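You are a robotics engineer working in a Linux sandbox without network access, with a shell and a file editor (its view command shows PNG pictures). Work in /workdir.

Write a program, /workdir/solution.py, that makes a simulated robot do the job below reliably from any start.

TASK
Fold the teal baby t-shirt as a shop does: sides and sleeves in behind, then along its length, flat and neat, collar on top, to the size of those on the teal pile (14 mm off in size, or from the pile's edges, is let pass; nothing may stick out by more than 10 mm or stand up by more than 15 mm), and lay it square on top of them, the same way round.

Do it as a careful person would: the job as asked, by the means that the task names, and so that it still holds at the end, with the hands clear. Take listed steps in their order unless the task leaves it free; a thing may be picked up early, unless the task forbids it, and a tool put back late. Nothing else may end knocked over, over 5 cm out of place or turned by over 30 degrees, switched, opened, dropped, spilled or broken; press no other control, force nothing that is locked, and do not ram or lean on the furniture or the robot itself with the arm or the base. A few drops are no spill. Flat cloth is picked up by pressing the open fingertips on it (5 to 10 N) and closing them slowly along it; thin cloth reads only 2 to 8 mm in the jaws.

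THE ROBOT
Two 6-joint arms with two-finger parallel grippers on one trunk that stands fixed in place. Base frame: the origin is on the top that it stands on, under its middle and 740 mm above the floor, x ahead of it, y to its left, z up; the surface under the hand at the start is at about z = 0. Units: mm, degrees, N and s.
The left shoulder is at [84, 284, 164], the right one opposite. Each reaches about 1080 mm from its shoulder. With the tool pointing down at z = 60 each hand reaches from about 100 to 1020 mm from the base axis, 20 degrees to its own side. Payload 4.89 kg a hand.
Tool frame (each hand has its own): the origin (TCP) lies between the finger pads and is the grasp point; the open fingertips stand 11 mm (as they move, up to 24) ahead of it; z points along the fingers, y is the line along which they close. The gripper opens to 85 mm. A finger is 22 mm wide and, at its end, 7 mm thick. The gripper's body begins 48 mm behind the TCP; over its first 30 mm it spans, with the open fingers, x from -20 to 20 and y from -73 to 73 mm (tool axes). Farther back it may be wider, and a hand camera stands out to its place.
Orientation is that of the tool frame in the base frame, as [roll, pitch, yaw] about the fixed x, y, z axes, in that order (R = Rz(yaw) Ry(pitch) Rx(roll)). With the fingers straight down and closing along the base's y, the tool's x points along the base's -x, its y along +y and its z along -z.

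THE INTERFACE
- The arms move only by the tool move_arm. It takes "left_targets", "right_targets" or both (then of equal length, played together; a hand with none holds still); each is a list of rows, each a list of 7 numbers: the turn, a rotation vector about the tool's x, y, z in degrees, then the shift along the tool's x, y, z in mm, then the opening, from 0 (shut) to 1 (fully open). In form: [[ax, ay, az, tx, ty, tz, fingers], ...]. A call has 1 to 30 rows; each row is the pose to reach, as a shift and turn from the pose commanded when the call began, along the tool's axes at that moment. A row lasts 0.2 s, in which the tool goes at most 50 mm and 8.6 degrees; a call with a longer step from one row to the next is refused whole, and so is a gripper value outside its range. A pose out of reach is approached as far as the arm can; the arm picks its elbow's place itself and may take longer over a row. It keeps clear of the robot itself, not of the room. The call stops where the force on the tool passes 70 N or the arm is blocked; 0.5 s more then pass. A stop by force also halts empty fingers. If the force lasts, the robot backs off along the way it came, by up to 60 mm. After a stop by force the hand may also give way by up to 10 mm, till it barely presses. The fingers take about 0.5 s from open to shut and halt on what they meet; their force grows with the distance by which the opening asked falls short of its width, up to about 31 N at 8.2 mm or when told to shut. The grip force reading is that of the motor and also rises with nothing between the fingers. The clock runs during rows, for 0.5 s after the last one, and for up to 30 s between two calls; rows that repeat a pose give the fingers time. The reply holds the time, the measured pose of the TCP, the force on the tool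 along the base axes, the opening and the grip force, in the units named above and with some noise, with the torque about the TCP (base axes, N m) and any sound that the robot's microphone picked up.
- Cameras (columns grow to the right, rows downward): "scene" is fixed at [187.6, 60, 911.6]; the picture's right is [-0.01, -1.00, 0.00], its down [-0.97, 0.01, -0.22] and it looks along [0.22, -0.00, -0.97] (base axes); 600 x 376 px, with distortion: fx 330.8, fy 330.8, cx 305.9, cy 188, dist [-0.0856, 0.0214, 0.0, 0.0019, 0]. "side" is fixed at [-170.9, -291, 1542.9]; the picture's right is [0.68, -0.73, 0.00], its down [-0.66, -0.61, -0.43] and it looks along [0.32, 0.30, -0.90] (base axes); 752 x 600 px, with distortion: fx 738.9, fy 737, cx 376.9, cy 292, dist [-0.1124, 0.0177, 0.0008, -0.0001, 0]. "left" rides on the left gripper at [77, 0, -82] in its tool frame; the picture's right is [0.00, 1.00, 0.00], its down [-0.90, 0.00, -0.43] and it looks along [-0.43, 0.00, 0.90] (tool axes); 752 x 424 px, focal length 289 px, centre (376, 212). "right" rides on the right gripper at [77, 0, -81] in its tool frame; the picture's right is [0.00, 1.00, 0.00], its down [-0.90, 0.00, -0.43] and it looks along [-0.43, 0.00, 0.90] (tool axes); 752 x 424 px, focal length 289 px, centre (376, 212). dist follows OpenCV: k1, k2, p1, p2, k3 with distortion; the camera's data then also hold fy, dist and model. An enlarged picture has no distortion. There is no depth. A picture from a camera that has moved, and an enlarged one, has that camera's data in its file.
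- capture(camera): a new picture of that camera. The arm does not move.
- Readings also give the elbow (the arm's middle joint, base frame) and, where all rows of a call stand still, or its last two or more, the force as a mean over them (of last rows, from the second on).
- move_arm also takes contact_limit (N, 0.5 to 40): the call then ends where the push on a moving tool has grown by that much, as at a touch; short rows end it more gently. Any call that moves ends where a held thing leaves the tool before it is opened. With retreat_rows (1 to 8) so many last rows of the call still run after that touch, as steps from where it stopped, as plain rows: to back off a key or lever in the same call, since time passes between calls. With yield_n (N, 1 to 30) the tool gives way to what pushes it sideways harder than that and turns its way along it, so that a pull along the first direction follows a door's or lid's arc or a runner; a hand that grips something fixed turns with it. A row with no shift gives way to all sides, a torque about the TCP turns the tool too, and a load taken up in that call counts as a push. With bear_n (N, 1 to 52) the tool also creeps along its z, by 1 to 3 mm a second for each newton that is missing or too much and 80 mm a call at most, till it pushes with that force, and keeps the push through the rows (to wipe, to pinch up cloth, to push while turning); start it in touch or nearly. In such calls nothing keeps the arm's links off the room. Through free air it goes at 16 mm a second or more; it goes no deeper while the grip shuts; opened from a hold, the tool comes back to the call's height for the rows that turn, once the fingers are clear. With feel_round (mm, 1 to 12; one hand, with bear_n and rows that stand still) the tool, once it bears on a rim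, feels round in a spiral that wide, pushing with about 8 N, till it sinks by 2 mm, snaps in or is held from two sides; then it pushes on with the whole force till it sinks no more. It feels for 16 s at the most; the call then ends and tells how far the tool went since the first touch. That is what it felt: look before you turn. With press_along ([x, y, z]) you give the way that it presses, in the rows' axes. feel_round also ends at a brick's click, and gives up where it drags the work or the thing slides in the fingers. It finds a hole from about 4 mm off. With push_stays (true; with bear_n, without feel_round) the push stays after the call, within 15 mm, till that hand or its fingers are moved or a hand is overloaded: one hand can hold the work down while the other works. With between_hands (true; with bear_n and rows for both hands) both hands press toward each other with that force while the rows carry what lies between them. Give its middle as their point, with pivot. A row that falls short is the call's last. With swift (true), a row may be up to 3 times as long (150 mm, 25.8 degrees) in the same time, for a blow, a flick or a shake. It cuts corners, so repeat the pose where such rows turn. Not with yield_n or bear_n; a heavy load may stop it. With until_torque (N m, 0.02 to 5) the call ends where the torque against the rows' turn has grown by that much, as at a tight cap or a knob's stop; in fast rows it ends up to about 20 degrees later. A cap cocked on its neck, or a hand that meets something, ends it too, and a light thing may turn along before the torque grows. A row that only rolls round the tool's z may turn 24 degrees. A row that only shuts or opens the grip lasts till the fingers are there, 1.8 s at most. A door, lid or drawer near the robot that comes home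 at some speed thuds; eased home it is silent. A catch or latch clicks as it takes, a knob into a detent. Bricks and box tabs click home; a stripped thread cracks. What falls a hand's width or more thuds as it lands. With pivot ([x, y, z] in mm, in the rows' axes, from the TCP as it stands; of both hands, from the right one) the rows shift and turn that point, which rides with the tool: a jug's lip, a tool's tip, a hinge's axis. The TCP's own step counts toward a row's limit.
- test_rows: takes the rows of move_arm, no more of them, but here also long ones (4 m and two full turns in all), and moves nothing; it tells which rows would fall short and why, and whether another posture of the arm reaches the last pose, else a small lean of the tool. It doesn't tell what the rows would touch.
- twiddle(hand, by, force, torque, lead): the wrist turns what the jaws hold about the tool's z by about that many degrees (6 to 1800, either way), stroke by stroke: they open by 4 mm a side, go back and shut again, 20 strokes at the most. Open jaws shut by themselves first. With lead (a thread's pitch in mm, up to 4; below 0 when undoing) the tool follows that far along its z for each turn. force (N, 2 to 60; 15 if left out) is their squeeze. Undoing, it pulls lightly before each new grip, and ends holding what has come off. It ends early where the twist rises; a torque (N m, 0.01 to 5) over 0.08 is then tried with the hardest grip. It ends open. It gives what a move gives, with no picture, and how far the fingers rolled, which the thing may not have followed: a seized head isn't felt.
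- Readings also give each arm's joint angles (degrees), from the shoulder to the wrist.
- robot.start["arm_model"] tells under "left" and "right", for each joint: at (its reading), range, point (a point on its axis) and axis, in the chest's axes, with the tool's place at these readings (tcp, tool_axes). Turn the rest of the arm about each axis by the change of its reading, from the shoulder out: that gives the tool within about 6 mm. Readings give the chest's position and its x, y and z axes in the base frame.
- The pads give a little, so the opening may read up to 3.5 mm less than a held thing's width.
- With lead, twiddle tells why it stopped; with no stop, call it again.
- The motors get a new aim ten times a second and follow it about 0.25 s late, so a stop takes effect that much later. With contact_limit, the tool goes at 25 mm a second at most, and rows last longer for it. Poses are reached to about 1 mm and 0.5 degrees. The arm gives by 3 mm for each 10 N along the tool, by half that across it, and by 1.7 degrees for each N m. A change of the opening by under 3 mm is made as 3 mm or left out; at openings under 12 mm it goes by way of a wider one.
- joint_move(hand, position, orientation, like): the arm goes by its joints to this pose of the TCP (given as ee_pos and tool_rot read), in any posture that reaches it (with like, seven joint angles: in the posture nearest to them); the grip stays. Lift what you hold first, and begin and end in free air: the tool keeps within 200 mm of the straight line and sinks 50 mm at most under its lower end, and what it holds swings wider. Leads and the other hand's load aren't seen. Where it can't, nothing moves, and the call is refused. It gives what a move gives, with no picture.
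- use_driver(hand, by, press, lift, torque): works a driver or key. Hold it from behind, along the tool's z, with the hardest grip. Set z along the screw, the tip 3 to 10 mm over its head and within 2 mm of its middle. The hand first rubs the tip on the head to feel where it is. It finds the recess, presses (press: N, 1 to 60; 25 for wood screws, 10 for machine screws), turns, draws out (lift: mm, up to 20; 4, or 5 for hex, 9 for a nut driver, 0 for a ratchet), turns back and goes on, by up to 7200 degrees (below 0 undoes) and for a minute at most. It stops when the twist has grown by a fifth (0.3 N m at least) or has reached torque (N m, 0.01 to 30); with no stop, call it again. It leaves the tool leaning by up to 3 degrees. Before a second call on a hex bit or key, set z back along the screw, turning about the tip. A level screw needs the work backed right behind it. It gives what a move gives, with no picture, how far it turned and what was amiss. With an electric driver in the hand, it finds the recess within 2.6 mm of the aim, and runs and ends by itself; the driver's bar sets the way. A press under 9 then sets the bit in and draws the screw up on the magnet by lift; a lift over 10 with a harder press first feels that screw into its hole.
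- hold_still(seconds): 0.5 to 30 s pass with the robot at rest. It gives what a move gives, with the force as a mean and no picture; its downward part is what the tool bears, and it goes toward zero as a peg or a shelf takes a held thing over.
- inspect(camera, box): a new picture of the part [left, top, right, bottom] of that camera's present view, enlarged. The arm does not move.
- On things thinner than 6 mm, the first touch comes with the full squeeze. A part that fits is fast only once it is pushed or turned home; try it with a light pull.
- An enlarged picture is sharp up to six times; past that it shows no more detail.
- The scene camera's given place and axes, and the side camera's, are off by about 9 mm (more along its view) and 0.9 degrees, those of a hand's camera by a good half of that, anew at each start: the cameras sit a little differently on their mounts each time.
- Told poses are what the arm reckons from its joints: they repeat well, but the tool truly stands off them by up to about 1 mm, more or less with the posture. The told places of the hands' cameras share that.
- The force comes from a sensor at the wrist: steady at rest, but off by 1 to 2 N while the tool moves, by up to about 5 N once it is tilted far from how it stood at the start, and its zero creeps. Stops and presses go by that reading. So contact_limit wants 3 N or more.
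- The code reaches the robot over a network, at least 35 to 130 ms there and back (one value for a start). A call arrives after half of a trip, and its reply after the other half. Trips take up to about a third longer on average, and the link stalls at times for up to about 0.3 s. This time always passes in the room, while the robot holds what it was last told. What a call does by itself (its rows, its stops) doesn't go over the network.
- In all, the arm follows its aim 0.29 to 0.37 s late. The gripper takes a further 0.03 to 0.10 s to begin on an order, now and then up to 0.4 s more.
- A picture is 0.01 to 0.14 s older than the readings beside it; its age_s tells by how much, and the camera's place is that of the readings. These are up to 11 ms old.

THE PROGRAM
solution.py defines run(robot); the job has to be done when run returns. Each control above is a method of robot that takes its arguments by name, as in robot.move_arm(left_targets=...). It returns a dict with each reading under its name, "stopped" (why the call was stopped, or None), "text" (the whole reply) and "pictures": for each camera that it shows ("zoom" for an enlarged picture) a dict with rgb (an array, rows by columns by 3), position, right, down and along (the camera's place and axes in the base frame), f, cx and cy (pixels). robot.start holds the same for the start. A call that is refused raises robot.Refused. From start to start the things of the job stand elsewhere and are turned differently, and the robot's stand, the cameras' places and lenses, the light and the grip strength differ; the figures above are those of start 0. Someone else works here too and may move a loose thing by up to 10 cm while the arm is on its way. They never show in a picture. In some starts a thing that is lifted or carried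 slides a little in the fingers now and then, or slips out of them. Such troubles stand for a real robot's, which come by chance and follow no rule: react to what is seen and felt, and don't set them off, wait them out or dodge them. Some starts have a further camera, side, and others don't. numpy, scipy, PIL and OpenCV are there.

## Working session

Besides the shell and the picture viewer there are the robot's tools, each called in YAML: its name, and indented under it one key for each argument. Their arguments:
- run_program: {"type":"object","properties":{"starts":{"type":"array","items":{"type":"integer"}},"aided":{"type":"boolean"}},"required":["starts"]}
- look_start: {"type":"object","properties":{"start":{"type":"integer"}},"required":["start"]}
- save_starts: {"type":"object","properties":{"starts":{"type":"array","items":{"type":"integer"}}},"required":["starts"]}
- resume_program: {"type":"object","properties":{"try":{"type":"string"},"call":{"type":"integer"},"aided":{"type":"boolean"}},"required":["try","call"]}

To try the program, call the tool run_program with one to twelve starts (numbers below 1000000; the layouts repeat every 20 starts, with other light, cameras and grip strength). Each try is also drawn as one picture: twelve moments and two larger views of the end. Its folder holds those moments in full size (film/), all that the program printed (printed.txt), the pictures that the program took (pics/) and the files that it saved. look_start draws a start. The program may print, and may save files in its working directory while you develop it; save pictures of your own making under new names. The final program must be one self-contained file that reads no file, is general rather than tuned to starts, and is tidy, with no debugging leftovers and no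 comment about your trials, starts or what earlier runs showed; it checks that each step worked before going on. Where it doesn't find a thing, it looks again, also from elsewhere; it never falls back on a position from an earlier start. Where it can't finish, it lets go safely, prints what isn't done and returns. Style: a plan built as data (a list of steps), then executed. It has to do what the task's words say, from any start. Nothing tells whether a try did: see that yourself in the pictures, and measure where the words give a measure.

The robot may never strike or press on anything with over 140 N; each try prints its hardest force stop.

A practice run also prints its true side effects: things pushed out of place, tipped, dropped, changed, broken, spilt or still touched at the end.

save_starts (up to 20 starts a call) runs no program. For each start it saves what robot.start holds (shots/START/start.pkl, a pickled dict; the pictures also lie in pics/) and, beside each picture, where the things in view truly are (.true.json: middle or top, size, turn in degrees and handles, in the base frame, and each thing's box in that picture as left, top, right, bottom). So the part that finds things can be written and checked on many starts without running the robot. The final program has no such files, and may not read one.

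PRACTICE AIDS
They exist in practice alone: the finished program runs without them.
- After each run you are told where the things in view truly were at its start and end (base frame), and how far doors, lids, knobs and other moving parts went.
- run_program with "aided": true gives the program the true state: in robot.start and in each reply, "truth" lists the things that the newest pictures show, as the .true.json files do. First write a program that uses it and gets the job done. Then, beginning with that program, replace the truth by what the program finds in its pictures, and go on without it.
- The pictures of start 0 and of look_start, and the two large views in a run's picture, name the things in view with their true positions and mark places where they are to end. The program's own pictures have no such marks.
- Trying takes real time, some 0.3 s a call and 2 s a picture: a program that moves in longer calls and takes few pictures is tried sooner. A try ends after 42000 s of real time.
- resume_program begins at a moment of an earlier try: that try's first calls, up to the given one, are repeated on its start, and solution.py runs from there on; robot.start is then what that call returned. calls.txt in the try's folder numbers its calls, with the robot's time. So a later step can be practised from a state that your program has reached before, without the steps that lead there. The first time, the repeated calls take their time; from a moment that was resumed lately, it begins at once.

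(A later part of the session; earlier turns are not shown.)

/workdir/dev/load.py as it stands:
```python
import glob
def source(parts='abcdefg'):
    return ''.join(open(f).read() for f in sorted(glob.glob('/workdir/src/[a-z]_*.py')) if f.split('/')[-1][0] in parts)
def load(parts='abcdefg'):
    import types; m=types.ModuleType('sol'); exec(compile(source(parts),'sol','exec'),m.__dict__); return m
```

```bash
cd /workdir; cat src/c_vision.py
```

```text
# ---------------------------------------------------------------- seeing

TABLE_MIDDLE, TABLE_REACH = np.array([380, 0]), 550
GRAIN = 5
HOLDS_APART = 122
MOUNTING_SPREAD = [3, 3, 5, 0.3, 0.3, 0.3]


def is_teal(rgb):
    r, g, b = np.moveaxis(rgb, -1, 0)
    return (g - r > 0.08 * (g + r + 10)) & (b < 1.2 * g) & (b > 0.75 * g)


def is_warm(rgb):
    """The wood of the table and the cream of the print."""
    r, g, b = np.moveaxis(rgb, -1, 0)
    return (g - r < 0.04 * (g + r)) & (b < 0.95 * r) & (r > 35)


def balanced(rgb):
    """The picture without its colour cast, judged by the teal in it."""
    teal = rgb[is_teal(rgb)]
    if len(teal) < 1500:
        return rgb
    return rgb * np.clip(TEAL / np.median(teal / teal[:, 1:2], axis=0), 0.87, 1.15).astype(np.float32)


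class View:
    """One picture, with the place of its camera."""

    def __init__(self, picture):
        self.rgb = balanced(cv2.GaussianBlur(np.asarray(picture['rgb'], np.float32), (0, 0), 0.9))
        self.told = (np.array(picture['position'], float),
                     np.array([picture[axis] for axis in ('right', 'down', 'along')], float))
        self.place, self.axes = self.told
        self.lens = np.array([[picture['f'], 0, picture['cx']],
                              [0, picture.get('fy', picture['f']), picture['cy']], [0, 0, 1]], float)
        self.dist = np.array(picture.get('dist') if picture.get('dist') is not None else [0] * 5, float)
        self.rays = None

    def correct(self, error):
        """Allow for how the camera sits on its mount: a shift and a turn along its own axes."""
        place, axes = self.told
        self.place = place + error[:3] @ axes
        self.axes = Rotation.from_rotvec(error[3:], degrees=True).as_matrix() @ axes

    def pixels(self, points):
        x, y, depth = np.moveaxis((points - self.place) @ self.axes.T, -1, 0)
        x, y = x / np.maximum(depth, 1), y / np.maximum(depth, 1)
        k1, k2, p1, p2, k3 = self.dist
        r2 = np.minimum(x * x + y * y, 2.0)
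        gain = 1 + r2 * (k1 + r2 * (k2 + r2 * k3))
        bent = np.stack([x * gain + 2 * p1 * x * y + p2 * (r2 + 2 * x * x),
                         y * gain + 2 * p2 * x * y + p1 * (r2 + 2 * y * y)], axis=-1)
        return bent * np.diag(self.lens)[:2] + self.lens[:2, 2]

    def colours(self, pixels):
        return cv2.remap(self.rgb, pixels.astype(np.float32), None, cv2.INTER_LINEAR)

    def hide(self, corners):
        """Blank out the body with these corners."""
        hull = cv2.convexHull(np.clip(self.pixels(corners), -5000, 5000).astype(np.int32))
        cv2.fillConvexPoly(self.rgb, hull, (0, 0, 0))

    def colours_at(self, points, z):
        return self.colours(self.pixels(np.dstack([points, np.full(points.shape[:2], z)])))

    def share(self, is_colour, points, z):
        """The share of the points on the level z that show this colour."""
        return np.mean(is_colour(self.colours_at(points[None], z))) if len(points) else 0

    def belies(self, border, z):
        """Whether the cloth is seen not to end at this border."""
        inside, outside = (border.points + out * border.normals for out in (-10, 10))
        return self.share(is_warm, inside, z) > 0.25 or self.share(is_teal, outside, z) > 0.25

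    def from_above(self, middle, reach, z, grain):
        """The colours on the level z in a square about the middle, indexed by y and x."""
        ticks = np.arange(-reach, reach + grain / 2, grain)
        return self.colours_at(middle + np.stack(np.meshgrid(ticks, ticks), axis=-1), z)

    def trace(self):
        """The rays to where teal meets wood or print, each with a second ray just outside the teal."""
        mask = cv2.morphologyEx(is_teal(self.rgb).astype(np.uint8), cv2.MORPH_OPEN, np.ones((3, 3), np.uint8))
        contours = [c[:, 0] for c in cv2.findContours(mask, cv2.RETR_LIST, cv2.CHAIN_APPROX_NONE)[0] if len(c) > 60]
        if not contours:
            return np.zeros((0, 2, 3))
        spots = np.vstack(contours)[:30000]
        smooth = cv2.GaussianBlur(mask.astype(np.float32), (0, 0), 2.5)
        out = -np.stack([slope[spots[:, 1], spots[:, 0]] for slope in np.gradient(smooth)[::-1]], axis=1)
        out /= np.linalg.norm(out, axis=1, keepdims=True) + 1e-9
        steps = np.linspace(-3, 4, 15)
        across = self.colours(spots[:, None] + steps[:, None] * out[:, None])
        good = is_teal(across[:, 0]) & is_warm(across[:, -1]) & (across[:, -1, 0] > across[:, 0, 0])
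        if not good.any():
            return np.zeros((0, 2, 3))
        green = (across[..., 1] - across[..., 0])[good]
        share = np.clip((green - green[:, -1:]) / (green[:, :1] - green[:, -1:]), 0, 1)
        edge = spots[good] + (steps[0] - 0.25 + 0.5 * share.sum(axis=1))[:, None] * out[good]
        along = out[good] @ [[0, 1], [-1, 0]]
        pairs = np.stack([edge, edge + along], axis=1).reshape(-1, 1, 2)
        flat = cv2.undistortPoints(pairs, self.lens, self.dist).reshape(-1, 2, 2)
        return np.dstack([flat, np.ones(flat.shape[:2])])

    def border(self, z):
        """The border of all teal in the picture, taken to lie on the level z."""
        if self.rays is None:
            self.rays = self.trace()
        rays = self.rays @ self.axes
        points = self.place[:2] + rays[..., :2] * ((self.place[2] - z) / np.maximum(-rays[..., 2:], 0.05))
        normals = (points[:, 1] - points[:, 0]) @ [[0, 1], [-1, 0]]
        return Border(points[:, 0], normals / np.linalg.norm(normals, axis=1, keepdims=True))


def borders(views, z):
    return sum((view.border(z) for view in views), Border([], []))


def search(views, shapes, z, middle, reach):
    """The shape and the place near the middle that agree best with the pictures, and how well (1 at best).

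    A shape is a square of cells on the level z: 1 for teal, -1 for wood or print and 0 for either.
    """
    half = len(shapes[0]) // 2
    span = GRAIN * (reach // GRAIN + half)
    layers = [view.from_above(middle, span, z, GRAIN) for view in views]
    evidence = np.clip(sum(is_teal(rgb).astype(np.float32) - is_warm(rgb) for rgb in layers), -1, 1)
    peaks = [cv2.minMaxLoc(cv2.matchTemplate(evidence, shape.astype(np.float32), cv2.TM_CCORR)) for shape in shapes]
    best = int(np.argmax([peak[1] for peak in peaks]))
    _, agreement, _, cell = peaks[best]
    return best, middle + (np.array(cell) + half) * GRAIN - span, agreement / np.abs(shapes[best]).sum()


def find_shirt(views, foldings, headings, middle, reach):
    """Which sides of the shirt lie folded in (one of the foldings) and the frame at its hem; None if not in view."""
    def bounds(sides, folded):
        return [side * (folded if side in sides else SHIRT_LENGTH) for side in (-1, 1)]

    choices, half, shapes = list(product(foldings, headings)), 60, []
    for sides, heading in choices:
        u, v = SHIRT_BORDER.points.T
        outline = np.column_stack([u - SHIRT_LENGTH / 2, np.clip(v, *bounds(sides, FOLD_WIDTH / 2))])
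        cloth = np.zeros((2 * half + 1,) * 2, np.float32)
        cv2.fillPoly(cloth, [np.round(Frame((0, 0), heading).world(outline) / GRAIN + half).astype(np.int32)], 1)
        shapes.append(2 * cloth - cv2.dilate(cloth, np.ones((11, 11), np.uint8)))
    best, middle, score = search(views, shapes, 0, middle, reach)
    if score < 0.6:
        return None
    sides, heading = choices[best]
    unfolded = SHIRT_BORDER.within((-10, SHIRT_LENGTH + 10), bounds(sides, FOLD_WIDTH / 2 - 12))
    return sides, fit(unfolded, borders(views, CLOTH_TOP), Frame(middle, heading).moved(-SHIRT_LENGTH / 2))[0]


def find_disc(views, z, middle, reach):
    """The rough place of a cream disc on teal, or None."""
    radii = np.hypot(*np.mgrid[-11:12, -11:12]) * GRAIN
    shape = 1.0 * ((radii > 40) & (radii < 55)) - 2.0 * ((radii > 15) & (radii < 29))
    _, place, score = search(views, [shape], z, middle, reach)
    return place if score > 0.55 else None


def read_print(view, z, middle, reach):
    """The frame at the print's disc, heading for the collar, and the disc's radius; None if it is not in view."""
    centre = find_disc([view], z, middle, reach)
    if centre is None:
        return None
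    radius, seen = DISC_RADIUS, view.border(z)
    for slack in (12, 6, 3):
        spokes = seen.points - centre
        lengths = np.linalg.norm(spokes, axis=1)
        rim = seen.points[(abs(lengths - radius) < slack) & (np.sum(spokes * seen.normals, axis=1) < -0.8 * lengths)]
        if len(rim) < 40:
            return None
        circle = np.linalg.lstsq(np.column_stack([2 * rim, np.ones(len(rim))]), np.sum(rim ** 2, axis=1), rcond=None)[0]
        centre, radius = circle[:2], np.sqrt(circle[2] + circle[:2] @ circle[:2])
    spokes = toward(np.arange(0, 360, 2)).T
    rgb = view.colours_at(centre + radius * np.linspace(1.3, 1.55, 8)[:, None, None] * spokes, z)
    redness = np.mean(rgb[..., 0] / (rgb[..., 1] + 1), axis=0)
    lettering = uniform_filter1d(np.minimum(redness, np.percentile(redness, 88)), 35, mode='wrap')
    weights = np.clip(lettering - (lettering.max() + np.median(lettering)) / 2, 0, None)
    return Frame(centre, heading_of(-weights @ spokes)), radius


def fit(pattern, seen, frame, reaches=(24, 14, 8, 5, 4)):
    """The frame that lays the pattern on the border seen, and the length of the pattern that is borne out."""
    centre = pattern.points.mean(axis=0)
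    for reach in reaches:
        local = seen.seen_from(frame)
        gaps, index = pattern.matches(local)
        if np.sum(gaps < reach) < 20:
            return frame, 0
        points, partners = local.points[gaps < reach], pattern[index[gaps < reach]]
        misses = np.sum((points - partners.points) * partners.normals, axis=1)
        levers = np.sum((partners.points - centre) @ [[0, 1], [-1, 0]] * partners.normals, axis=1)
        slopes = np.column_stack([partners.normals, np.radians(levers)])
        weighted = slopes.T / (1 + (3 * misses / reach) ** 2)
        u, v, turn = np.linalg.solve(weighted @ slopes + np.eye(3), weighted @ misses)
        frame = frame.moved(*(centre + (u, v)), turn).moved(*-centre)
    return frame, int(np.sum(seen.seen_from(frame).matches(pattern)[0] < reaches[-1]))


def mounting_errors(views, shirt):
    """How each hand's camera sits on its mount, and the flat shirt's frame, such that all views of it agree."""
    def placed(values):
        for hand, error in zip(HANDS, values[3:].reshape(2, 6)):
            for view in views[hand]:
                view.correct(error)
        return borders(views['left'] + views['right'], CLOTH_TOP).seen_from(shirt.moved(*values[:3]))

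    def misses(values, chosen, partners, weights):
        offsets = np.sum((placed(values).points[chosen] - partners.points) * partners.normals, axis=1)
        return np.concatenate([weights * offsets, values[3:] / np.tile(MOUNTING_SPREAD, 2)])

    values = np.zeros(15)
    for reach in (20, 8, 4, 3):
        gaps, index = SHIRT_BORDER.matches(placed(values))
        chosen = gaps < reach
        pairs = chosen, SHIRT_BORDER[index[chosen]], 0.15 / np.hypot(1, 3 * gaps[chosen] / reach)
        values = least_squares(misses, values, x_scale='jac', max_nfev=5, args=pairs).x
    placed(values)
    return dict(zip(HANDS, values[3:].reshape(2, 6))), shirt.moved(*values[:3])


Piece = namedtuple('Piece', 'frame length width')


def straight(points):
    """The offset and slope of the line that gives the points' second coordinate, ignoring stray ones."""
    line = np.array([0, np.median(points[:, 1])])
    for slack in (8, 4, 2):
        line = np.polyfit(*points.T, 1, w=1 / np.hypot(1, (points[:, 1] - np.polyval(line, points[:, 0])) / slack))
    return line[1], np.degrees(np.arctan(line[0]))


def measure(seen, guess):
    """The oblong with straight sides and a straight rear end that lies near the guess, or None."""
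    frame, length, width = guess
    for slack in (40, 20, 14):
        local = seen.seen_from(frame)
        sides = [local.facing(90 * s).within((-0.33 * length, 0.33 * length), s * width / 2 + np.array([-slack, slack]))
                 for s in (1, -1)]
        rear = local.facing(180).within((-length / 2 - slack, -length / 2 + slack / 2), (-0.33 * width, 0.33 * width))
        front = local.facing(0, 0.3).within((length / 2 - slack, length / 2 + slack), (-0.4 * width, 0.4 * width))
        if min(map(len, (*sides, rear, front))) < 15:
            return None
        (left, left_turn), (right, right_turn) = (straight(side.points) for side in sides)
        back = np.median(rear.points[:, 0])
        tips = np.mean([np.max(front.points[:, 0], where=front.points[:, 1] * s > 0, initial=length / 2 - slack)
                        for s in (1, -1)])
        frame = frame.moved((back + tips) / 2, (left + right) / 2, (left_turn + right_turn) / 2)
        length, width = tips - back, left - right
    return Piece(frame, length, width)


def shoulder(seen, strip, side):
    """The point of the shoulder seam by which to hold that side of the strip, in the strip's frame."""
    local, end = seen.seen_from(strip.frame), strip.length / 2
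    flank = local.facing(90 * side).within((end - 67, end - 12), (side * 50, side * 110))
    if len(flank) > 15:
        v = side * max(abs(np.median(flank.points[:, 1])) - 9, 68)
        seam = local.facing(side * SEAM_SLOPE, 0.6).within((end - 47, end + 12), (v - 4, v + 4))
        if len(seam) > 1:
            return np.median(seam.points[:, 0]), v
    raise Trouble('a shoulder is not to be made out')


def end_corners(seen, package):
    """For each hand, the point of the folded shirt's collar end by which to hold it, in its frame."""
    local, end, corners = seen.seen_from(package.frame), package.length / 2, {}
    flanks = [local.facing(90 * side).within((end - 45, end), (side * 55, side * 105)) for side in (1, -1)]
    middle = np.mean([np.median(flank.points[:, 1]) for flank in flanks]) if min(map(len, flanks)) > 5 else 0
    for hand, side in SIDE.items():
        v = middle + side * HOLDS_APART / 2
        edge = local.facing(0, 0.3).within((end - 35, end + 15), (v - 9, v + 9))
        if len(edge) < 3:
            return None
        corners[hand] = np.percentile(edge.points[:, 0], 90), v
    return corners
```

```bash
cd /workdir; cat src/d_rig.py
```

```text
# ---------------------------------------------------------------- the arms

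CAMERA_ON_TOOL = np.array([77, 0, -82])
OPEN = 85


def pose(spot, z, phi, opening, lean=(0, 0)):
    """A hand's pose: the place midway between its fingertips, its turn about the vertical (at 0 the fingers
    close along y), how far its fingertips swing out toward x and y, and its opening."""
    return np.array([*spot, z, phi, *lean, opening], float)


def finger_reach(opening):
    return np.interp(opening, [0, 20, 34, 50, 70, 85], [24, 23.4, 22.3, 20, 15.5, 11])


def tool_of(aim):
    """The TCP and the tool's orientation for a pose."""
    phi, lean_x, lean_y, opening = aim[3:]
    turn = Rotation.from_rotvec([lean_y, -lean_x, 0], degrees=True) * Rotation.from_euler(
        'xz', [180, phi + 180], degrees=True)
    return aim[:3] - turn.apply([0, 0, finger_reach(opening)]), turn


def eye(spot, z, phi):
    """The pose that holds the hand's camera over the spot, with the fingers out of its view of it."""
    aim = pose(spot, z, phi, OPEN, -12.5 * toward(phi))
    aim[:3] += tool_of(aim)[1].apply([0, 0, finger_reach(OPEN)] - CAMERA_ON_TOOL)
    return aim


def at_height(aim, z):
    return np.array([*aim[:2], z, *aim[3:]])


class Rig:
    """The robot's two hands and its cameras."""

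    def __init__(self, robot):
        self.robot, self.state = robot, robot.start
        self.aims = {hand: pose((0, 0), 0, 0, min(self.gap(hand), OPEN)) for hand in HANDS}
        self.camera_errors = {hand: np.zeros(6) for hand in HANDS}
        chest, axes = (np.array(robot.start[key]) for key in ('chest position', 'chest axes'))
        self.bases = {hand: (chest + robot.start['arm_model'][hand]['point'][0] @ axes)[:2] for hand in HANDS}

    def gap(self, hand):
        return self.state[hand + '_grip_width']

    def push(self, hand):
        return self.state[hand + '_wrist_force'][2]

    def tool(self, hand):
        return (np.array(self.state[hand + '_ee_pos'], float),
                Rotation.from_euler('xyz', self.state[hand + '_tool_rot'], degrees=True))

    def pose(self, hand):
        """Where the hand stands now."""
        tcp, turn = self.tool(hand)
        last, pointing = self.aims[hand], turn.apply([0, 0, 1])
        lean = np.degrees(np.arccos(min(-pointing[2], 1))) * toward(heading_of(pointing))
        upright = Rotation.from_rotvec([-lean[1], lean[0], 0], degrees=True) * turn
        phi = last[3] + wrap(heading_of(upright.apply([-1, 0, 0])) - last[3])
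        tips = tcp + pointing * finger_reach(last[6])
        return pose(tips[:2], tips[2], phi, last[6], lean)

    def rows(self, paths, step):
        """The hands' paths, played together and cut into rows that are short enough."""
        rows = [{hand: self.pose(hand) for hand in paths}]
        for i in range(max(map(len, paths.values()))):
            start, goal = rows[-1], {hand: path[min(i, len(path) - 1)] for hand, path in paths.items()}
            count = 1
            for hand in paths:
                (a, turn_a), (b, turn_b) = tool_of(start[hand]), tool_of(goal[hand])
                turn = max(np.degrees((turn_a.inv() * turn_b).magnitude()),
                           np.linalg.norm((goal[hand] - start[hand])[3:6]))
                count = max(count, int(np.ceil(distance(a, b) / step)), int(np.ceil(turn / 8.2)))
            rows += [{hand: start[hand] + (goal[hand] - start[hand]) * k / count for hand in paths}
                     for k in range(1, count + 1)]
        return rows[1:]

    def move(self, paths, step=46, **options):
        """Take each hand through its list of poses."""
        rows = self.rows(paths, step)
        for part in np.array_split(rows, int(np.ceil(len(rows) / 30))):
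            self.state = self.robot.move_arm(
                **{hand + '_targets': self.targets(hand, [row[hand] for row in part]) for hand in paths}, **options)
            self.aims.update(part[-1])
            if self.state['stopped']:
                self.aims.update({hand: self.pose(hand) for hand in paths})
                if 'left the tool' not in self.state['stopped'] or any(self.gap(hand) < 20 for hand in paths):
                    raise Trouble(self.state['stopped'])
                return self.move({hand: path[-1:] for hand, path in paths.items()}, step, **options)
            if 'out of reach' in self.state['text']:
                raise Trouble('a hand cannot reach its place')

    def targets(self, hand, aims):
        """The poses as turns and shifts from where the tool stands."""
        tcp, turn = self.tool(hand)
        return [[*(turn.inv() * goal_turn).as_rotvec(degrees=True).tolist(), *turn.inv().apply(goal - tcp).tolist(),
                 float(np.clip(aim[6] / OPEN, 0, 1))] for aim, (goal, goal_turn) in zip(aims, map(tool_of, aims))]

    def press(self, paths, force, step=46):
        """Bear on what lies under the first poses, then follow the others along it."""
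        for _ in range(5):
            self.move({hand: [self.pose(hand)] * 4 for hand in paths}, bear_n=force)
            if all(self.push(hand) > force / 2 for hand in paths):
                break
        else:
            raise Trouble('the fingers find nothing to bear on')
        sunk = {hand: self.pose(hand)[2] - path[0][2] for hand, path in paths.items()}
        self.move({hand: [at_height(aim, aim[2] + sunk[hand]) for aim in path] for hand, path in paths.items()},
                  step, bear_n=force)

    def travel(self, goals, z=55):
        """Go to the poses, keeping at least that high on the way."""
        paths = {}
        for hand, goal in goals.items():
            here = self.pose(hand)
            paths[hand] = [at_height(here, max(here[2], z)), at_height(goal, max(goal[2], z)), goal]
        self.move(paths)

    def look(self, camera):
        return self.view(camera, self.robot.capture(camera=camera)['pictures'][camera])

    def view(self, camera, picture):
        """The view of a picture taken where the hands stand now, without the camera's own fingers."""
        view = View(picture)
        if camera in HANDS:
            view.correct(self.camera_errors[camera])
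            tcp, turn = self.tool(camera)
            half, end = self.gap(camera) / 2, finger_reach(self.gap(camera)) + 1
            profile = [(half - 2, end), (half + 11, end), (half + 30, end - 44), (78, -60), (half - 2, -60)]
            for side in (1, -1):
                view.hide(tcp + turn.apply([(x, side * y, z) for x in (-13, 13) for y, z in profile]))
        return view
```

```bash
cd /workdir; cat src/e_job.py src/f_plan.py
```

```text
# ---------------------------------------------------------------- handling cloth

SLIDE_FORCE, TURN_FORCE, PINCH_FORCE, PAT_FORCE = 4, 6, 7, 10
# Hands that work side by side lean away from each other, and away from the right arm's foot, beside which the pile
# stands: toward the collar and the left, by this much.
SPLAY, LYING, CARRYING, HANGING = np.array([(0, 5), (8, 10), (18, 33), (22, 38)])

# A pinch: how wide the fingers stand, how far they lean to bear on both cloth and table, how thick the cloth lies,
# and the least that the jaws read with all its layers in them.
Pinch = namedtuple('Pinch', 'span lean thickness catch')
ONE_LAYER, SHOULDER, PACKAGE = Pinch(27, 3, 2, 1), Pinch(30, 4, 7, 1), Pinch(46, 10, 14, 4.3)


class Grip(namedtuple('Grip', 'edge outward phi pinch')):
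    """A hand's hold on the cloth: a point of its edge, the heading of the edge's normal, the hand's turn and the
    kind of pinch."""

    @classmethod
    def on(cls, frame, edge, outward, phi, pinch):
        return cls(frame.world(edge), frame.heading + outward, frame.heading + phi, pinch)

    @property
    def spot(self):
        """Where the inner finger stands; the outer one begins just off the edge."""
        return self.edge - (self.pinch.span - 2) * toward(self.outward)

    def jaws(self, opening, clearance, lean=None, out=0):
        """The pose with the inner finger that far out from its spot and the lowest fingertip that high."""
        lean = self.pinch.lean if lean is None else lean
        cos, sin = toward(lean)
        return pose(self.spot + (out + cos * opening / 2) * toward(self.outward),
                    clearance + (opening / 2 + 7) * sin, self.phi, opening, -lean * toward(self.outward))

    def spanning(self, span):
        return self._replace(pinch=self.pinch._replace(span=span))

    def mirrored(self, line):
        """The same hold after a fold over the u axis of the line's frame."""
        u, v = line.local(self.edge)
        swing = wrap(2 * (line.heading + 90 - self.outward))
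        return self._replace(edge=line(u, -v), outward=self.outward + swing + 180, phi=self.phi + swing)


def take(rig, grips, border, level):
    """Pinch the cloth's edges, once each hand's camera has shown its border still there; gives the holds as taken."""
    grips, empty = dict(grips), list(grips)
    rig.travel({hand: grip.jaws(grip.pinch.span, 55) for hand, grip in grips.items()})
    for _ in range(3):
        if any(rig.look(hand).belies(border.around(grips[hand].spot, 70), level) for hand in empty):
            raise Trouble('the cloth is not where it was seen')
        spans = {hand: grips[hand].pinch.span for hand in empty}
        rig.move({hand: [grips[hand].jaws(span, z) for z in (25, 2 + grips[hand].pinch.thickness / 3)]
                  for hand, span in spans.items()})
        closing = np.linspace(1, 0, int(max(spans.values()) / 3.3) + 1)
        rig.press({hand: [grips[hand].jaws(span * f, 0) for f in closing] for hand, span in spans.items()}, PINCH_FORCE)
        empty = [hand for hand in empty if rig.gap(hand) < grips[hand].pinch.catch]
        if not empty:
            return grips
        rig.move({hand: [grips[hand].jaws(0, 6), grips[hand].jaws(spans[hand], 12), grips[hand].jaws(spans[hand], 55)]
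                  for hand in empty})
        grips.update({hand: grips[hand].spanning(1.17 * spans[hand]) for hand in empty})
    raise Trouble('the fingers do not catch the cloth')


def both_hold(rig):
    return all(rig.gap(hand) > 0.5 for hand in HANDS)


# Where a held edge goes: over which line, to what height and with what lean of the hand.
Landing = namedtuple('Landing', 'line height lean')


def fold(rig, grips, landings, sweep):
    """Carry each held edge in an arc over its line, lay it down and draw the fingers off it.

    The sweep lists the opening, and how far out and up the fingers then are.
    """
    arcs, exits = {}, {}
    rows = int(max(abs(landings[hand].line.local(grip.spot)[1]) for hand, grip in grips.items()) / 11) + 1
    for hand, grip in grips.items():
        line, height, lean = landings[hand]
        landed = grip.mirrored(line)
        start, end = grip.jaws(0, 2), landed.jaws(0, height, lean)
        arcs[hand] = []
        for f in np.linspace(0, 1, rows + 1)[1:]:
            aim = start + (end - start) * f
            aim[:2] = grip.spot + (landed.spot - grip.spot) * (1 - np.cos(np.pi * f)) / 2
            aim[2] += 0.4 * distance(grip.spot, landed.spot) * np.sin(np.pi * f)
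            arcs[hand].append(aim)
        exits[hand] = [landed.jaws(opening, height + up, lean, out - opening * toward(lean)[0])
                       for opening, out, up in sweep]
    rig.move({hand: arc[:2] for hand, arc in arcs.items()})
    if not both_hold(rig):
        rig.move({hand: [grip.jaws(0, 8)] for hand, grip in grips.items()})
        raise Trouble('the cloth did not come up with both hands')
    rig.move({hand: arc[2:] + exits[hand] for hand, arc in arcs.items()})


def abreast(frame, side, spot, z, lean, opening):
    """The pose of the hand on that side of the folded shirt, with its fingers closing along the shirt's length."""
    return pose(frame.world(spot), z, frame.heading - 90 * side, opening, -(lean + side * SPLAY) @ frame.axes)


def pat(rig, frame, spot, floor):
    """Press the folded shirt flat with both hands, at the spot and its mirror image."""
    aims = {hand: abreast(frame, side, np.multiply(spot, (1, side)), floor + 14, LYING if floor else 0, 24)
            for hand, side in SIDE.items()}
    rig.travel({hand: at_height(aim, floor + 45) for hand, aim in aims.items()}, floor + 45)
    rig.move({hand: [aim] for hand, aim in aims.items()}, 15)
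    rig.press({hand: [aim] for hand, aim in aims.items()}, PAT_FORCE)
    rig.move({hand: [at_height(aim, floor + 45)] for hand, aim in aims.items()}, 20)


class Load:
    """The folded shirt, held by both hands at its collar end."""

    # How far it is drawn along to stretch it, how high it is let go, and how far aside it hangs for a degree of lean.
    DRAG, LET_GO, SWING = 6, 48, 0.22

    def __init__(self, rig, grips, piece):
        self.rig, self.wide = rig, max(grip.pinch.span for grip in grips.values()) + 4
        self.spots = {hand: piece.frame.local(grip.spot) for hand, grip in grips.items()}
        self.hang = np.mean([u for u, _ in self.spots.values()]) + piece.length / 2
        self.last = self.hang - (self.LET_GO - 10) ** 2 / 180

    def go(self, frame, stations, step):
        """A station: how far the hands are ahead of the fold's place in the frame, their height, lean and opening."""
        shifts = [(ahead - self.hang + opening / 2, self.SWING * lean[1]) for ahead, _, lean, opening in stations]
        self.rig.move({hand: [abreast(frame, side, self.spots[hand] + shift, *station[1:])
                              for shift, station in zip(shifts, stations)] for hand, side in SIDE.items()}, step)

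    def check(self):
        if not both_hold(self.rig):
            raise Trouble('the shirt has slipped out of a hand')

    def lift(self, frame, clear_of):
        hang = self.hang
        self.go(frame, [(hang - 10, 45, (0, 0), 0), (hang - 45, 110, (0, 0), 0),
                        (hang - 65, clear_of + hang + 40, (8, 0), 0)], 30)

    def bring(self, frame, top):
        self.go(frame, [(70, top + self.hang + 40, CARRYING, 0)], 25)

    def lower(self, frame, top):
        """Set the fold down first and let the rest tip forward onto its place."""
        hang = self.hang
        tipping = [(hang * np.sin(tilt) - self.DRAG, top + 2 + hang * np.cos(tilt), HANGING + (LYING - HANGING) * f, 0)
                   for tilt, f in zip(np.radians([0, 20, 40, 55]), (0, 0.1, 0.4, 0.65))]
        self.go(frame, [(-self.DRAG, top + hang + 20, HANGING, 0), *tipping, (self.last, top + self.LET_GO, LYING, 0)], 20)

    def release(self, frame, top):
        """Open the hands while the gathered end is still free to spring out flat."""
        opening = [(self.last, top + self.LET_GO + gap / 14, LYING, gap) for gap in np.linspace(0, self.wide, 7)]
        self.go(frame, [*opening[1:], (self.last, top + 80, LYING, self.wide)], 30)


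# ---------------------------------------------------------------- the job

WORK = Frame((178, 40), 6)
TURNED = Frame((335, 25), 0)
PARKED = {'left': pose((330, 300), 200, -45, OPEN), 'right': pose((260, -220), 200, 90, OPEN)}
TOLERANCE = 14
HEM_TO_FOLD = 179
# Turning the folded shirt round shifts its upper half to the left; the fold is laid this much askew against that.
FOLD_SKEW = 1.5
TURN_BACK = 12
PRINT_TO_HOLD = 50
FOLD_END, COLLAR_END = (-64, 60), (52, 62)

# For each side and hand: how far from the shirt's middle the hand's line runs, the landing's height and its lean.
# The lines differ from the fold's own because a cuff lands long and a hem's corner springs back.
SIDE_LANDINGS = {1: {'left': (81, 7, 50), 'right': (68, 7, 50)}, -1: {'left': (83, 13, 50), 'right': (72, 7, 25)}}
SIDE_SWEEP = ((10, 2, 1), (20, 8, 1), (24, 20, 2), (24, 34, 8), (24, 34, 40))
SHOULDER_SWEEP = ((16, 12, 2), (26, 24, 2), (28, 40, 3), (28, 56, 4), (28, 50, 20), (28, 20, 32))


class Job:
    """The steps of the job, their checks, and what is known of the shirt and the pile."""

    def __init__(self, robot):
        self.rig = Rig(robot)
        self.fixed_cameras = [camera for camera in robot.start['pictures'] if camera not in HANDS]
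        self.overview = [self.rig.view(camera, picture) for camera, picture in robot.start['pictures'].items()]
        self.view = None
        self.spot, self.floor = WORK(SHIRT_LENGTH / 2, 0), 0
        self.shirt, self.sides_in = None, ()
        self.package = self.outline = self.print_to_middle = None
        self.pile = self.pile_top = self.pile_spot = None
        self.calibrated, self.pressed = False, set()

    # -------- looking

    def look_from_above(self, spot, z, hand='left', phi=None):
        other = HANDS[hand == 'left']
        self.rig.travel({hand: eye(spot, z, -90 * SIDE[hand] if phi is None else phi), other: PARKED[other]})
        return self.rig.look(hand)

    def look_over_pile(self, spot, z=280):
        base = self.rig.bases['right']
        return self.look_from_above(np.maximum(spot, base + (220, -30)), z, 'right')

    def overviews(self):
        """Sets of views of the whole table: the last one if it still holds, then new ones from other places."""
        if self.overview:
            yield self.overview
        for x, y in ((330, 360), (400, 200)):
            self.rig.travel({hand: eye((x, side * y), 340, -90 * side) for hand, side in SIDE.items()})
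            self.overview = [self.rig.look(camera) for camera in (*HANDS, *self.fixed_cameras)]
            yield self.overview

    def forget_views(self, spot=None):
        """The cloth is about to move, or may have moved; it is next looked for at the spot."""
        self.view = self.overview = None
        self.spot = self.spot if spot is None else spot

    def survey(self):
        """Note how the shirt lies, with a new look if it may have moved since the last one."""
        if self.view:
            return
        for hand, z in (('left', 290), ('right', 260), ('left', 330)):
            view = self.look_over_pile(self.spot, z) if self.floor else self.look_from_above(self.spot, z, hand)
            if self.note_package(view) or self.note_shirt(view):
                self.view = view
                return
        raise Trouble('the shirt is not to be made out')

    def note_shirt(self, view):
        headings = self.shirt.heading + np.arange(-30, 31, 5)
        found = not self.floor and find_shirt([view], ((), (1,), (1, -1)), headings, self.spot, 200)
        if found:
            (self.sides_in, self.shirt), self.package = found, None
        return bool(found)

    def note_package(self, view):
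        found = read_print(view, self.floor + FOLD_TOP, self.spot, 130)
        seen = view.border(self.floor + PACKAGE.thickness)
        outline = found and measure(seen, Piece(found[0].moved(4), FOLD_LENGTH, FOLD_WIDTH))
        if not outline:
            return False
        if self.floor:
            # The pile's own edges may show round the shirt, so here the print tells where it lies.
            self.package = self.package._replace(frame=found[0].moved(*self.print_to_middle))
        else:
            self.package, self.print_to_middle = outline, found[0].local(outline.frame.origin)
        self.outline = outline
        return True

    def find_pile(self):
        """Note roughly where the pile is."""
        for views in self.overviews():
            if self.package:
                for view in views:
                    view.hide(np.array([(*self.package.frame(u, v), z)
                                        for u, v, z in product((-90, 90), (-90, 90), (0, FOLD_TOP))]))
            self.pile_spot = find_disc(views, PILE_TOP, TABLE_MIDDLE, TABLE_REACH)
            if self.pile_spot is not None:
                return
        raise Trouble('the pile is not to be seen')

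    def measure_pile(self):
        """Note how the pile's top shirt lies and how high it is."""
        for _ in range(4):
            spot = self.pile_spot
            view = self.look_over_pile(spot)
            found = read_print(view, PILE_TOP, spot, 130)
            if not found:
                self.find_pile()
                continue
            top = view.place[2] - (view.place[2] - PILE_TOP) * DISC_RADIUS / found[1]
            disc = (read_print(view, top, found[0].origin, 30) or found)[0]
            pile = measure(view.border(top - FOLD_TOP / 2), Piece(disc.moved(8, -7), FOLD_LENGTH, FOLD_WIDTH))
            self.pile_spot = disc.origin
            if pile and distance(disc.origin, spot) < 50:
                self.pile, self.pile_top = pile, top
                return
        raise Trouble('the pile is not to be made out')

    def pile_has_moved(self):
        """Whether the print is seen elsewhere or, if the hanging shirt hides it, wood is seen round its place."""
        view = self.rig.look('left')
        found = read_print(view, self.pile_top, self.pile_spot, 130)
        if found:
            return distance(found[0].origin, self.pile_spot) > 10
        return view.share(is_warm, self.pile_spot + 55 * toward(np.arange(0, 360, 5)).T, self.pile_top) > 0.2

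    # -------- checks

    def pile_is_found(self):
        return self.pile_spot is not None

    def shirt_is_placed(self):
        for views in self.overviews():
            found = find_shirt(views, [()], range(-180, 180, 5), TABLE_MIDDLE, TABLE_REACH)
            if found:
                self.shirt, self.view = found[1], views[0]
                return self.shirt.near(WORK, 15, 4)
        raise Trouble('the spread shirt is not to be seen')

    def cameras_are_true(self):
        self.survey()
        return self.calibrated

    def side_is_in(self, side):
        self.survey()
        seen = self.view.border(3).seen_from(self.shirt)
        fold_line = seen.facing(90 * side).within((20, 320), (side * 50, side * 110))
        beyond = seen.within((-20, 350), (side * 110, side * 150))
        return side in self.sides_in and len(fold_line) > 150 and len(beyond) < 10

    def is_halved(self):
        self.survey()
        return self.package is not None

    def package_frame(self):
        if not self.is_halved():
            raise Trouble('the shirt has come unfolded')
        return self.package.frame

    def is_turned(self):
        return abs(wrap(self.package_frame().heading - TURNED.heading)) < 20

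    def is_pressed(self, spot):
        return self.is_halved() and spot in self.pressed

    def is_on_pile(self):
        frame = self.package_frame()
        return self.floor > 0 and frame.near(self.pile.frame, TOLERANCE - 2, 7)

    def hands_are_clear(self):
        return all(self.rig.pose(hand)[2] > 150 and self.rig.gap(hand) > 20 for hand in HANDS)

    def matches_pile(self):
        return self.is_on_pile() and np.allclose(self.outline[1:], self.pile[1:], atol=TOLERANCE)

    # -------- steps

    def place_shirt(self):
        """Slide the spread shirt under both hands to where both can reach all its corners."""
        start, rig = self.shirt, self.rig
        if abs(wrap(start.heading)) > 60:
            raise Trouble('the shirt lies turned too far')
        u = next((u for u in range(180, 290, 10)
                  if all(distance(start(u, 100 * side), rig.bases[hand]) > 295 for hand, side in SIDE.items())), 290)

        def hands(frame, z, v=100):
            return {hand: pose(frame(u, v * side), z, frame.heading - 90 * side, OPEN) for hand, side in SIDE.items()}

        self.forget_views()
        rig.travel(hands(start, 80))
        seen, support = fit(SHIRT_BORDER, borders([rig.look(hand) for hand in HANDS], CLOTH_TOP), start)
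        if support < 200 or not seen.near(start, 30, 8):
            raise Trouble('the shirt is not where it was seen')
        low, there = hands(seen, 5), hands(WORK, 5, 101.5)
        rig.move({hand: [at_height(aim, 30), aim] for hand, aim in low.items()})
        rig.press({hand: [low[hand], there[hand]] for hand in HANDS}, SLIDE_FORCE, step=14)
        rig.move({hand: [at_height(aim, 130)] for hand, aim in there.items()})
        self.overview = [rig.look(hand) for hand in HANDS]

    def true_cameras(self):
        """Find how each hand's camera sits on its mount, from views of the shirt from opposite sides."""
        views = {hand: [self.look_from_above(self.shirt(u, 0), z, hand, phi * SIDE[hand])
                        for u, z, phi in ((230, 290, 90), (175, 200, 0), (130, 290, -90))] for hand in HANDS[::-1]}
        errors, shirt = mounting_errors(views, self.shirt)
        for view in views['left'] + views['right']:
            if fit(SHIRT_BORDER, view.border(CLOTH_TOP), shirt, (2,))[1] < 150:
                raise Trouble('the views of the shirt do not agree')
        self.rig.camera_errors, self.shirt, self.view, self.calibrated = errors, shirt, views['left'][-1], True

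    def fold_side(self, side):
        """Fold a side in, with the left hand at the cuff and the right hand at the hem's corner."""
        shirt = self.shirt
        grips = {'left': Grip.on(shirt, (258, side * 215), side * (90 + CUFF_SLOPE), side * CUFF_SLOPE, ONE_LAYER),
                 'right': Grip.on(shirt, (10, side * 135), side * 90, 180, ONE_LAYER)}
        landings = {hand: Landing(shirt.moved(0, side * v), height, lean)
                    for hand, (v, height, lean) in SIDE_LANDINGS[side].items()}
        self.forget_views(shirt(SHIRT_LENGTH / 2, -15))
        fold(self.rig, take(self.rig, grips, SHIRT_BORDER.placed_in(shirt), CLOTH_TOP), landings, SIDE_SWEEP)

    def halve(self):
        """Fold the collar end over onto the hem, with a hand at each shoulder."""
        seen = self.view.border(3)
        strip = measure(seen, Piece(self.shirt.moved(SHIRT_LENGTH / 2), SHIRT_LENGTH, FOLD_WIDTH))
        if strip is None:
            raise Trouble('the shirt does not lie in a straight strip')
        grips = {hand: Grip.on(strip.frame, shoulder(seen, strip, side), side * SEAM_SLOPE, side * (SEAM_SLOPE - 90),
                               SHOULDER) for hand, side in SIDE.items()}
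        landing = Landing(strip.frame.moved(HEM_TO_FOLD - strip.length / 2, 0, 90 - FOLD_SKEW), 20, 0)
        self.forget_views(strip.frame(-SHIRT_LENGTH / 4, 0))
        fold(self.rig, take(self.rig, grips, seen, 3), dict.fromkeys(HANDS, landing), SHOULDER_SWEEP)

    def turn_round(self):
        """Turn the folded shirt on the table under the right hand, so that its collar points the pile's way."""
        start, rig = self.package.frame, self.rig
        turn = (TURNED.heading - start.heading + 45) % 360 - 45
        low = pose(start.origin, 10, TURNED.heading + 90 - turn, 80)
        # The upper layers run ahead of the lowest; turning a little too far and back squares them again.
        past, there = (pose(TURNED.origin, 10, TURNED.heading + 90 + 0.04 * turn + extra, 80)
                       for extra in (TURN_BACK / 2, -TURN_BACK / 2))
        self.forget_views(TURNED.origin)
        rig.travel({'left': PARKED['left'], 'right': at_height(low, 30)})
        rig.move({'right': [low]}, 10)
        rig.press({'right': [low, past, past, there]}, TURN_FORCE)
        rig.move({'right': [pose(there[:2], 45, there[3], OPEN)]}, 15)

    def flatten(self, spot):
        frame = self.package_frame()
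        self.forget_views(frame.origin)
        pat(self.rig, frame, spot, self.floor)
        self.pressed.add(spot)

    def lay_on_pile(self):
        """Lift the folded shirt by its collar end, carry it hanging and lay it down on the pile."""
        if self.floor:
            raise Trouble('the shirt has come to lie askew on the pile')
        frame, rig, seen = self.package.frame, self.rig, self.view.border(8)
        self.forget_views(frame.origin)
        corners = end_corners(seen, self.package)
        if not corners:
            raise Trouble('the corners of the folded shirt are not to be made out')
        self.measure_pile()
        # The inner fingers have to stand on the top layer, however far the hem reaches beyond the shoulders.
        inner = PRINT_TO_HOLD - self.print_to_middle[0]
        grips = {hand: Grip.on(frame, corner, 0, -90 * SIDE[hand], PACKAGE).spanning(np.clip(corner[0] - inner, 42, 60))
                 for hand, corner in corners.items()}
        load = Load(rig, take(rig, grips, seen, 8), self.package)
        try:
            load.lift(frame, self.pile_top)
            load.check()
            load.bring(self.pile.frame, self.pile_top)
            load.check()
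            if self.pile_has_moved():
                raise Trouble('the pile has been moved')
            load.lower(self.pile.frame, self.pile_top)
        except Trouble:
            self.spot = TURNED.origin
            load.bring(TURNED, self.pile_top)
            load.lower(TURNED, 0)
            load.release(TURNED, 0)
            raise
        self.spot, self.floor = self.pile.frame.origin, self.pile_top
        load.release(self.pile.frame, self.pile_top)

    def clear_hands(self):
        self.rig.travel(PARKED)

    def let_go(self):
        """Open both hands where they are, draw them back along their fingers and then apart."""
        self.forget_views()
        here = {hand: self.rig.pose(hand) for hand in HANDS}
        apart = here['left'][:2] - here['right'][:2]
        apart *= max(260 / np.linalg.norm(apart) - 1, 0)
        paths = {}
        for hand, aim in here.items():
            opened = pose(aim[:2], aim[2] + 6, aim[3], max(aim[6], 30), aim[4:6])
            back = opened.copy()
            back[:3] -= tool_of(aim)[1].apply([0, 0, max(self.floor + 110 - aim[2], 0)])
            paths[hand] = [opened, back, pose(back[:2] + apart * (hand == 'left'), back[2], back[3], back[6], back[4:6])]
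        try:
            self.rig.move(paths)
        except Trouble as trouble:
            print(f'The hands did not come clear: {trouble}')



# ---------------------------------------------------------------- the plan

Step = namedtuple('Step', 'name act is_done arguments', defaults=[()])
PLAN = [
    Step('find the pile', Job.find_pile, Job.pile_is_found),
    Step('slide the shirt within reach of both hands', Job.place_shirt, Job.shirt_is_placed),
    Step('true the hand cameras', Job.true_cameras, Job.cameras_are_true),
    Step('fold the left side and sleeve in', Job.fold_side, Job.side_is_in, (1,)),
    Step('fold the right side and sleeve in', Job.fold_side, Job.side_is_in, (-1,)),
    Step('fold the shirt along its length', Job.halve, Job.is_halved),
    Step('turn it the same way round as the pile', Job.turn_round, Job.is_turned),
    Step('press its fold flat', Job.flatten, Job.is_pressed, (FOLD_END,)),
    Step('lay it square on the pile', Job.lay_on_pile, Job.is_on_pile),
    Step('press its collar end flat', Job.flatten, Job.is_pressed, (COLLAR_END,)),
    Step('take the hands clear', Job.clear_hands, Job.hands_are_clear),
    Step('have it match the pile in place and size', None, Job.matches_pile),
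]
ATTEMPTS = 3


def carry_out(job, step):
    """Act until the step's check passes; gives None then, and otherwise what stood in the way."""
    reason = 'it does not come out right'
    for attempt in range(ATTEMPTS + 1):
        try:
            if step.is_done(job, *step.arguments):
                return None
            if step.act and attempt < ATTEMPTS:
                step.act(job, *step.arguments)
        except (Trouble, job.rig.robot.Refused) as trouble:
            reason = str(trouble)
            job.let_go()
    return reason


def run(robot):
    job = Job(robot)
    for index, step in enumerate(PLAN):
        reason = carry_out(job, step)
        if reason:
            job.let_go()
            print(f'Stopped: {reason}. Not done: ' + '; '.join(later.name for later in PLAN[index:]) + '.')
            return
    print('The shirt lies folded on the pile.')
```

```bash
cd /workdir/dev; cat build.py; cat debug.py; OMP_NUM_THREADS=1 python build.py; wc -l ../solution.py; ls; ls ../runs
```

```text
"""build.py [variant file]: development build; build.py final: the plain program"""
import sys
from load import source
src=source()
if sys.argv[1:]!=['final']:
    src+=open('/workdir/dev/debug.py').read()
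    for f in sys.argv[1:]: src+=open(f).read()
open('/workdir/solution.py','w').write(src); compile(src,'s','exec'); print(len(src.split('\n')),'lines')


# ================= development only =================
import inspect as _insp, pickle as _pk, time as _time
_LOG = open('log.txt', 'a'); _N = [0]; _T0 = _time.time(); _REC = []
def _note(*a): print(*a, file=_LOG, flush=True)
def _fmt(x):
    if isinstance(x, Frame): return f'F({x.origin[0]:.1f},{x.origin[1]:.1f},{x.heading:.1f})'
    if isinstance(x, Border): return f'B{len(x)}'
    if isinstance(x, np.ndarray): return str(np.round(x, 2).tolist()) if x.size < 12 else 'array'
    if isinstance(x, (float, np.floating)): return f'{x:.1f}'
    if isinstance(x, dict): return '{' + ', '.join(f'{k}: {_fmt(v)}' for k, v in x.items()) + '}'
    if isinstance(x, (tuple, list)): return '(' + ', '.join(map(_fmt, x)) + ')'
    return str(x) if isinstance(x, (str, int, bool, type(None), np.integer, np.bool_)) else type(x).__name__
def _tag():
    skip = ('move', 'carry_out', 'run', '_run', '_tag', 'look', 'call', 'wrapped', 'travel', 'look_from_above', 'look_over_pile', 'survey', 'package_frame', '<genexpr>', '<listcomp>', 'go', '<module>')
    return '.'.join([f.function for f in _insp.stack(0) if f.frame.f_globals is globals() and f.function not in skip][:2][::-1])
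def _truth(rep):
    t = rep.get('truth') or []
    t = t['things'] if isinstance(t, dict) else t
    return [{k: v for k, v in x.items() if k != 'box'} for x in t if 't-shirt' in x['name']]
class _Proxy:
    def __init__(s, r): s._r = r; s.start = r.start; s.Refused = r.Refused; s.label = None
    def __getattr__(s, name):
        def call(**kw):
            tag = s.label or _tag(); rep = getattr(s._r, name)(**kw); _N[0] += 1
            rec = {k: v for k, v in rep.items() if k not in ('pictures', 'truth')}; rec['truth'] = _truth(rep)
            if name in ('capture', 'inspect'):
                cam = kw['camera']; pic = rep['pictures'].get(cam) or rep['pictures']['zoom']; f = f'my_{_N[0]:03d}_{tag}_{cam}.png'
                cv2.imwrite(f, np.asarray(pic['rgb'])[:, :, ::-1]); rec['pic'] = {k: v for k, v in pic.items() if k != 'rgb'}; rec['file'] = f
                rec['errors'] = dict(_JOB[0].rig.camera_errors) if _JOB else None
                _note(f'<{_N[0]} {tag} {cam}>', [{k: v for k, v in x.items() if k not in ('name', 'corners')} for x in rec['truth'] if 'pile' in tag or x['name'][0] == 't'][:3] if cam == 'left' or 'pile' in tag else '')
            elif name == 'move_arm':
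                _note(f"[{_N[0]} {tag}] t={rep.get('t')} wall={_time.time() - _T0:.0f} rows={len(kw.get('left_targets') or kw.get('right_targets'))} stop={rep.get('stopped')}")
                for h in HANDS:
                    if h + '_targets' in kw:
                        _note('    ', h[0], rep[h + '_ee_pos'], rep[h + '_tool_rot'], 'F', rep[h + '_wrist_force'], 'w', rep[h + '_grip_width'], 'q', rep[h + '_joint angles'])
            else: _note(f'[{_N[0]} {tag} {name}]', rep.get('text'))
            _REC.append((name, tag, kw, rec)); _pk.dump(_REC, open('calls.pkl', 'wb'))
            return rep
        return call
_JOB = []
def _which(robot, keys):
    p = np.array(robot.start['pictures']['scene']['position'])
    return min(keys, key=lambda k: np.linalg.norm(p - keys[k]))
def _wrap(owner, name):
    f = owner[name] if isinstance(owner, dict) else getattr(owner, name)
    def wrapped(*a, **kw):
        try: r = f(*a, **kw)
        except Exception as e:
            _note('  !!', name, repr(e)); raise
        _note('  ->', name, _fmt(r)); return r
    if isinstance(owner, dict): owner[name] = wrapped
    else: setattr(owner, name, wrapped)
def _step(name): return next(i for i, s in enumerate(PLAN) if s.act and s.act.__name__ == name)
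for _n in ('fit', 'measure', 'read_print', 'mounting_errors', 'find_shirt', 'take', 'fold', 'carry_out'): _wrap(globals(), _n)
_init = Job.__init__
def _init2(self, robot): _init(self, robot); _JOB[:] = [self]
Job.__init__ = _init2
def _snap(label, *cams):
    r = _JOB[0].rig.robot; r.label = label
    for c in cams: r.capture(camera=c)
    r.label = None
_let = Job.let_go
def _let2(self):
    import sys; _note('  !! let_go', repr(sys.exc_info()[1])); _let(self)
Job.let_go = _let2
def _side(label, spot, z=0, az=(-90,)):
    rig = _JOB[0].rig; keep = rig.pose('left')
    for a in az:
        rig.travel({'left': pose(np.array(spot) - 120 * toward(a), z + 62, a, OPEN, 45 * toward(a)), 'right': PARKED['right']}, 110); _snap(label, 'left')
    rig.travel({'left': pose(np.array(spot) - 60 * toward(a), 130, a, OPEN)}, 110)
_run = run
def run(robot):
    import os; _note(os.getcwd(), 'start', robot.start['left_ee_pos'], robot.start['right_ee_pos'], _truth(robot.start))
    _pk.dump({k: v for k, v in robot.start.items()}, open('start.pkl', 'wb'))
    _vary(robot)
    try: _run(_Proxy(robot))
    except Exception:
        import traceback; _note(traceback.format_exc()); print(traceback.format_exc()[-400:])
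    j = _JOB[0]; _note('end', _fmt({k: v for k, v in vars(j).items()}))
def _vary(robot): pass
1140 lines
1139 ../solution.py
build.py
c1.py
c2.py
c3.py
c4.py
clr.py
crops.py
debug.py
dry.py
dry4.py
dry5.py
e1.py
e2.py
e3.py
e4.py
e5.py
fake.py
fk2.py
g1.py
g2.py
g3.py
g4.py
g5.py
h1.py
h2.py
h3.py
h4.py
h5.py
k1.py
keys.py
kin.py
lib0.py
load.py
logs.py
mont.py
piles.py
s6.py
s7.py
s8.py
search1.py
search2.py
search3.py
search4.py
search5.py
sheet.py
src_v10
src_v11
src_v12
t1.py
t2.py
t3.py
t4.py
tab.py
table.py
tpl.pkl
v10.py
v11.py
v12.py
v8.py
vis.py
002_start0
004_start15
004_start35
004_start55
005_start115
005_start135
005_start15
005_start155
005_start175
005_start195
005_start215
005_start235
005_start35
005_start55
005_start75
005_start95
006_start0
006_start1
006_start11
006_start16
006_start19
006_start2
006_start3
006_start4
006_start5
006_start6
006_start7
006_start9
007_start115
007_start135
007_start15
007_start155
007_start175
007_start195
007_start215
007_start235
007_start35
007_start55
007_start75
007_start95
008_start20
008_start21
008_start23
008_start24
008_start25
008_start29
008_start30
008_start31
008_start32
008_start34
008_start37
008_start39
009_start20
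009_start21
009_start23
009_start24
009_start25
009_start29
009_start30
009_start31
009_start32
009_start34
009_start37
009_start39
010_start20
010_start21
010_start23
010_start24
010_start25
010_start29
010_start30
010_start31
010_start32
010_start34
010_start37
010_start39
011_start0
011_start11
011_start13
011_start15
011_start16
011_start18
011_start2
011_start3
011_start4
011_start6
011_start7
011_start8
012_start42
012_start46
012_start51
012_start56
012_start62
012_start66
012_start71
012_start76
012_start82
012_start86
012_start91
012_start96
```

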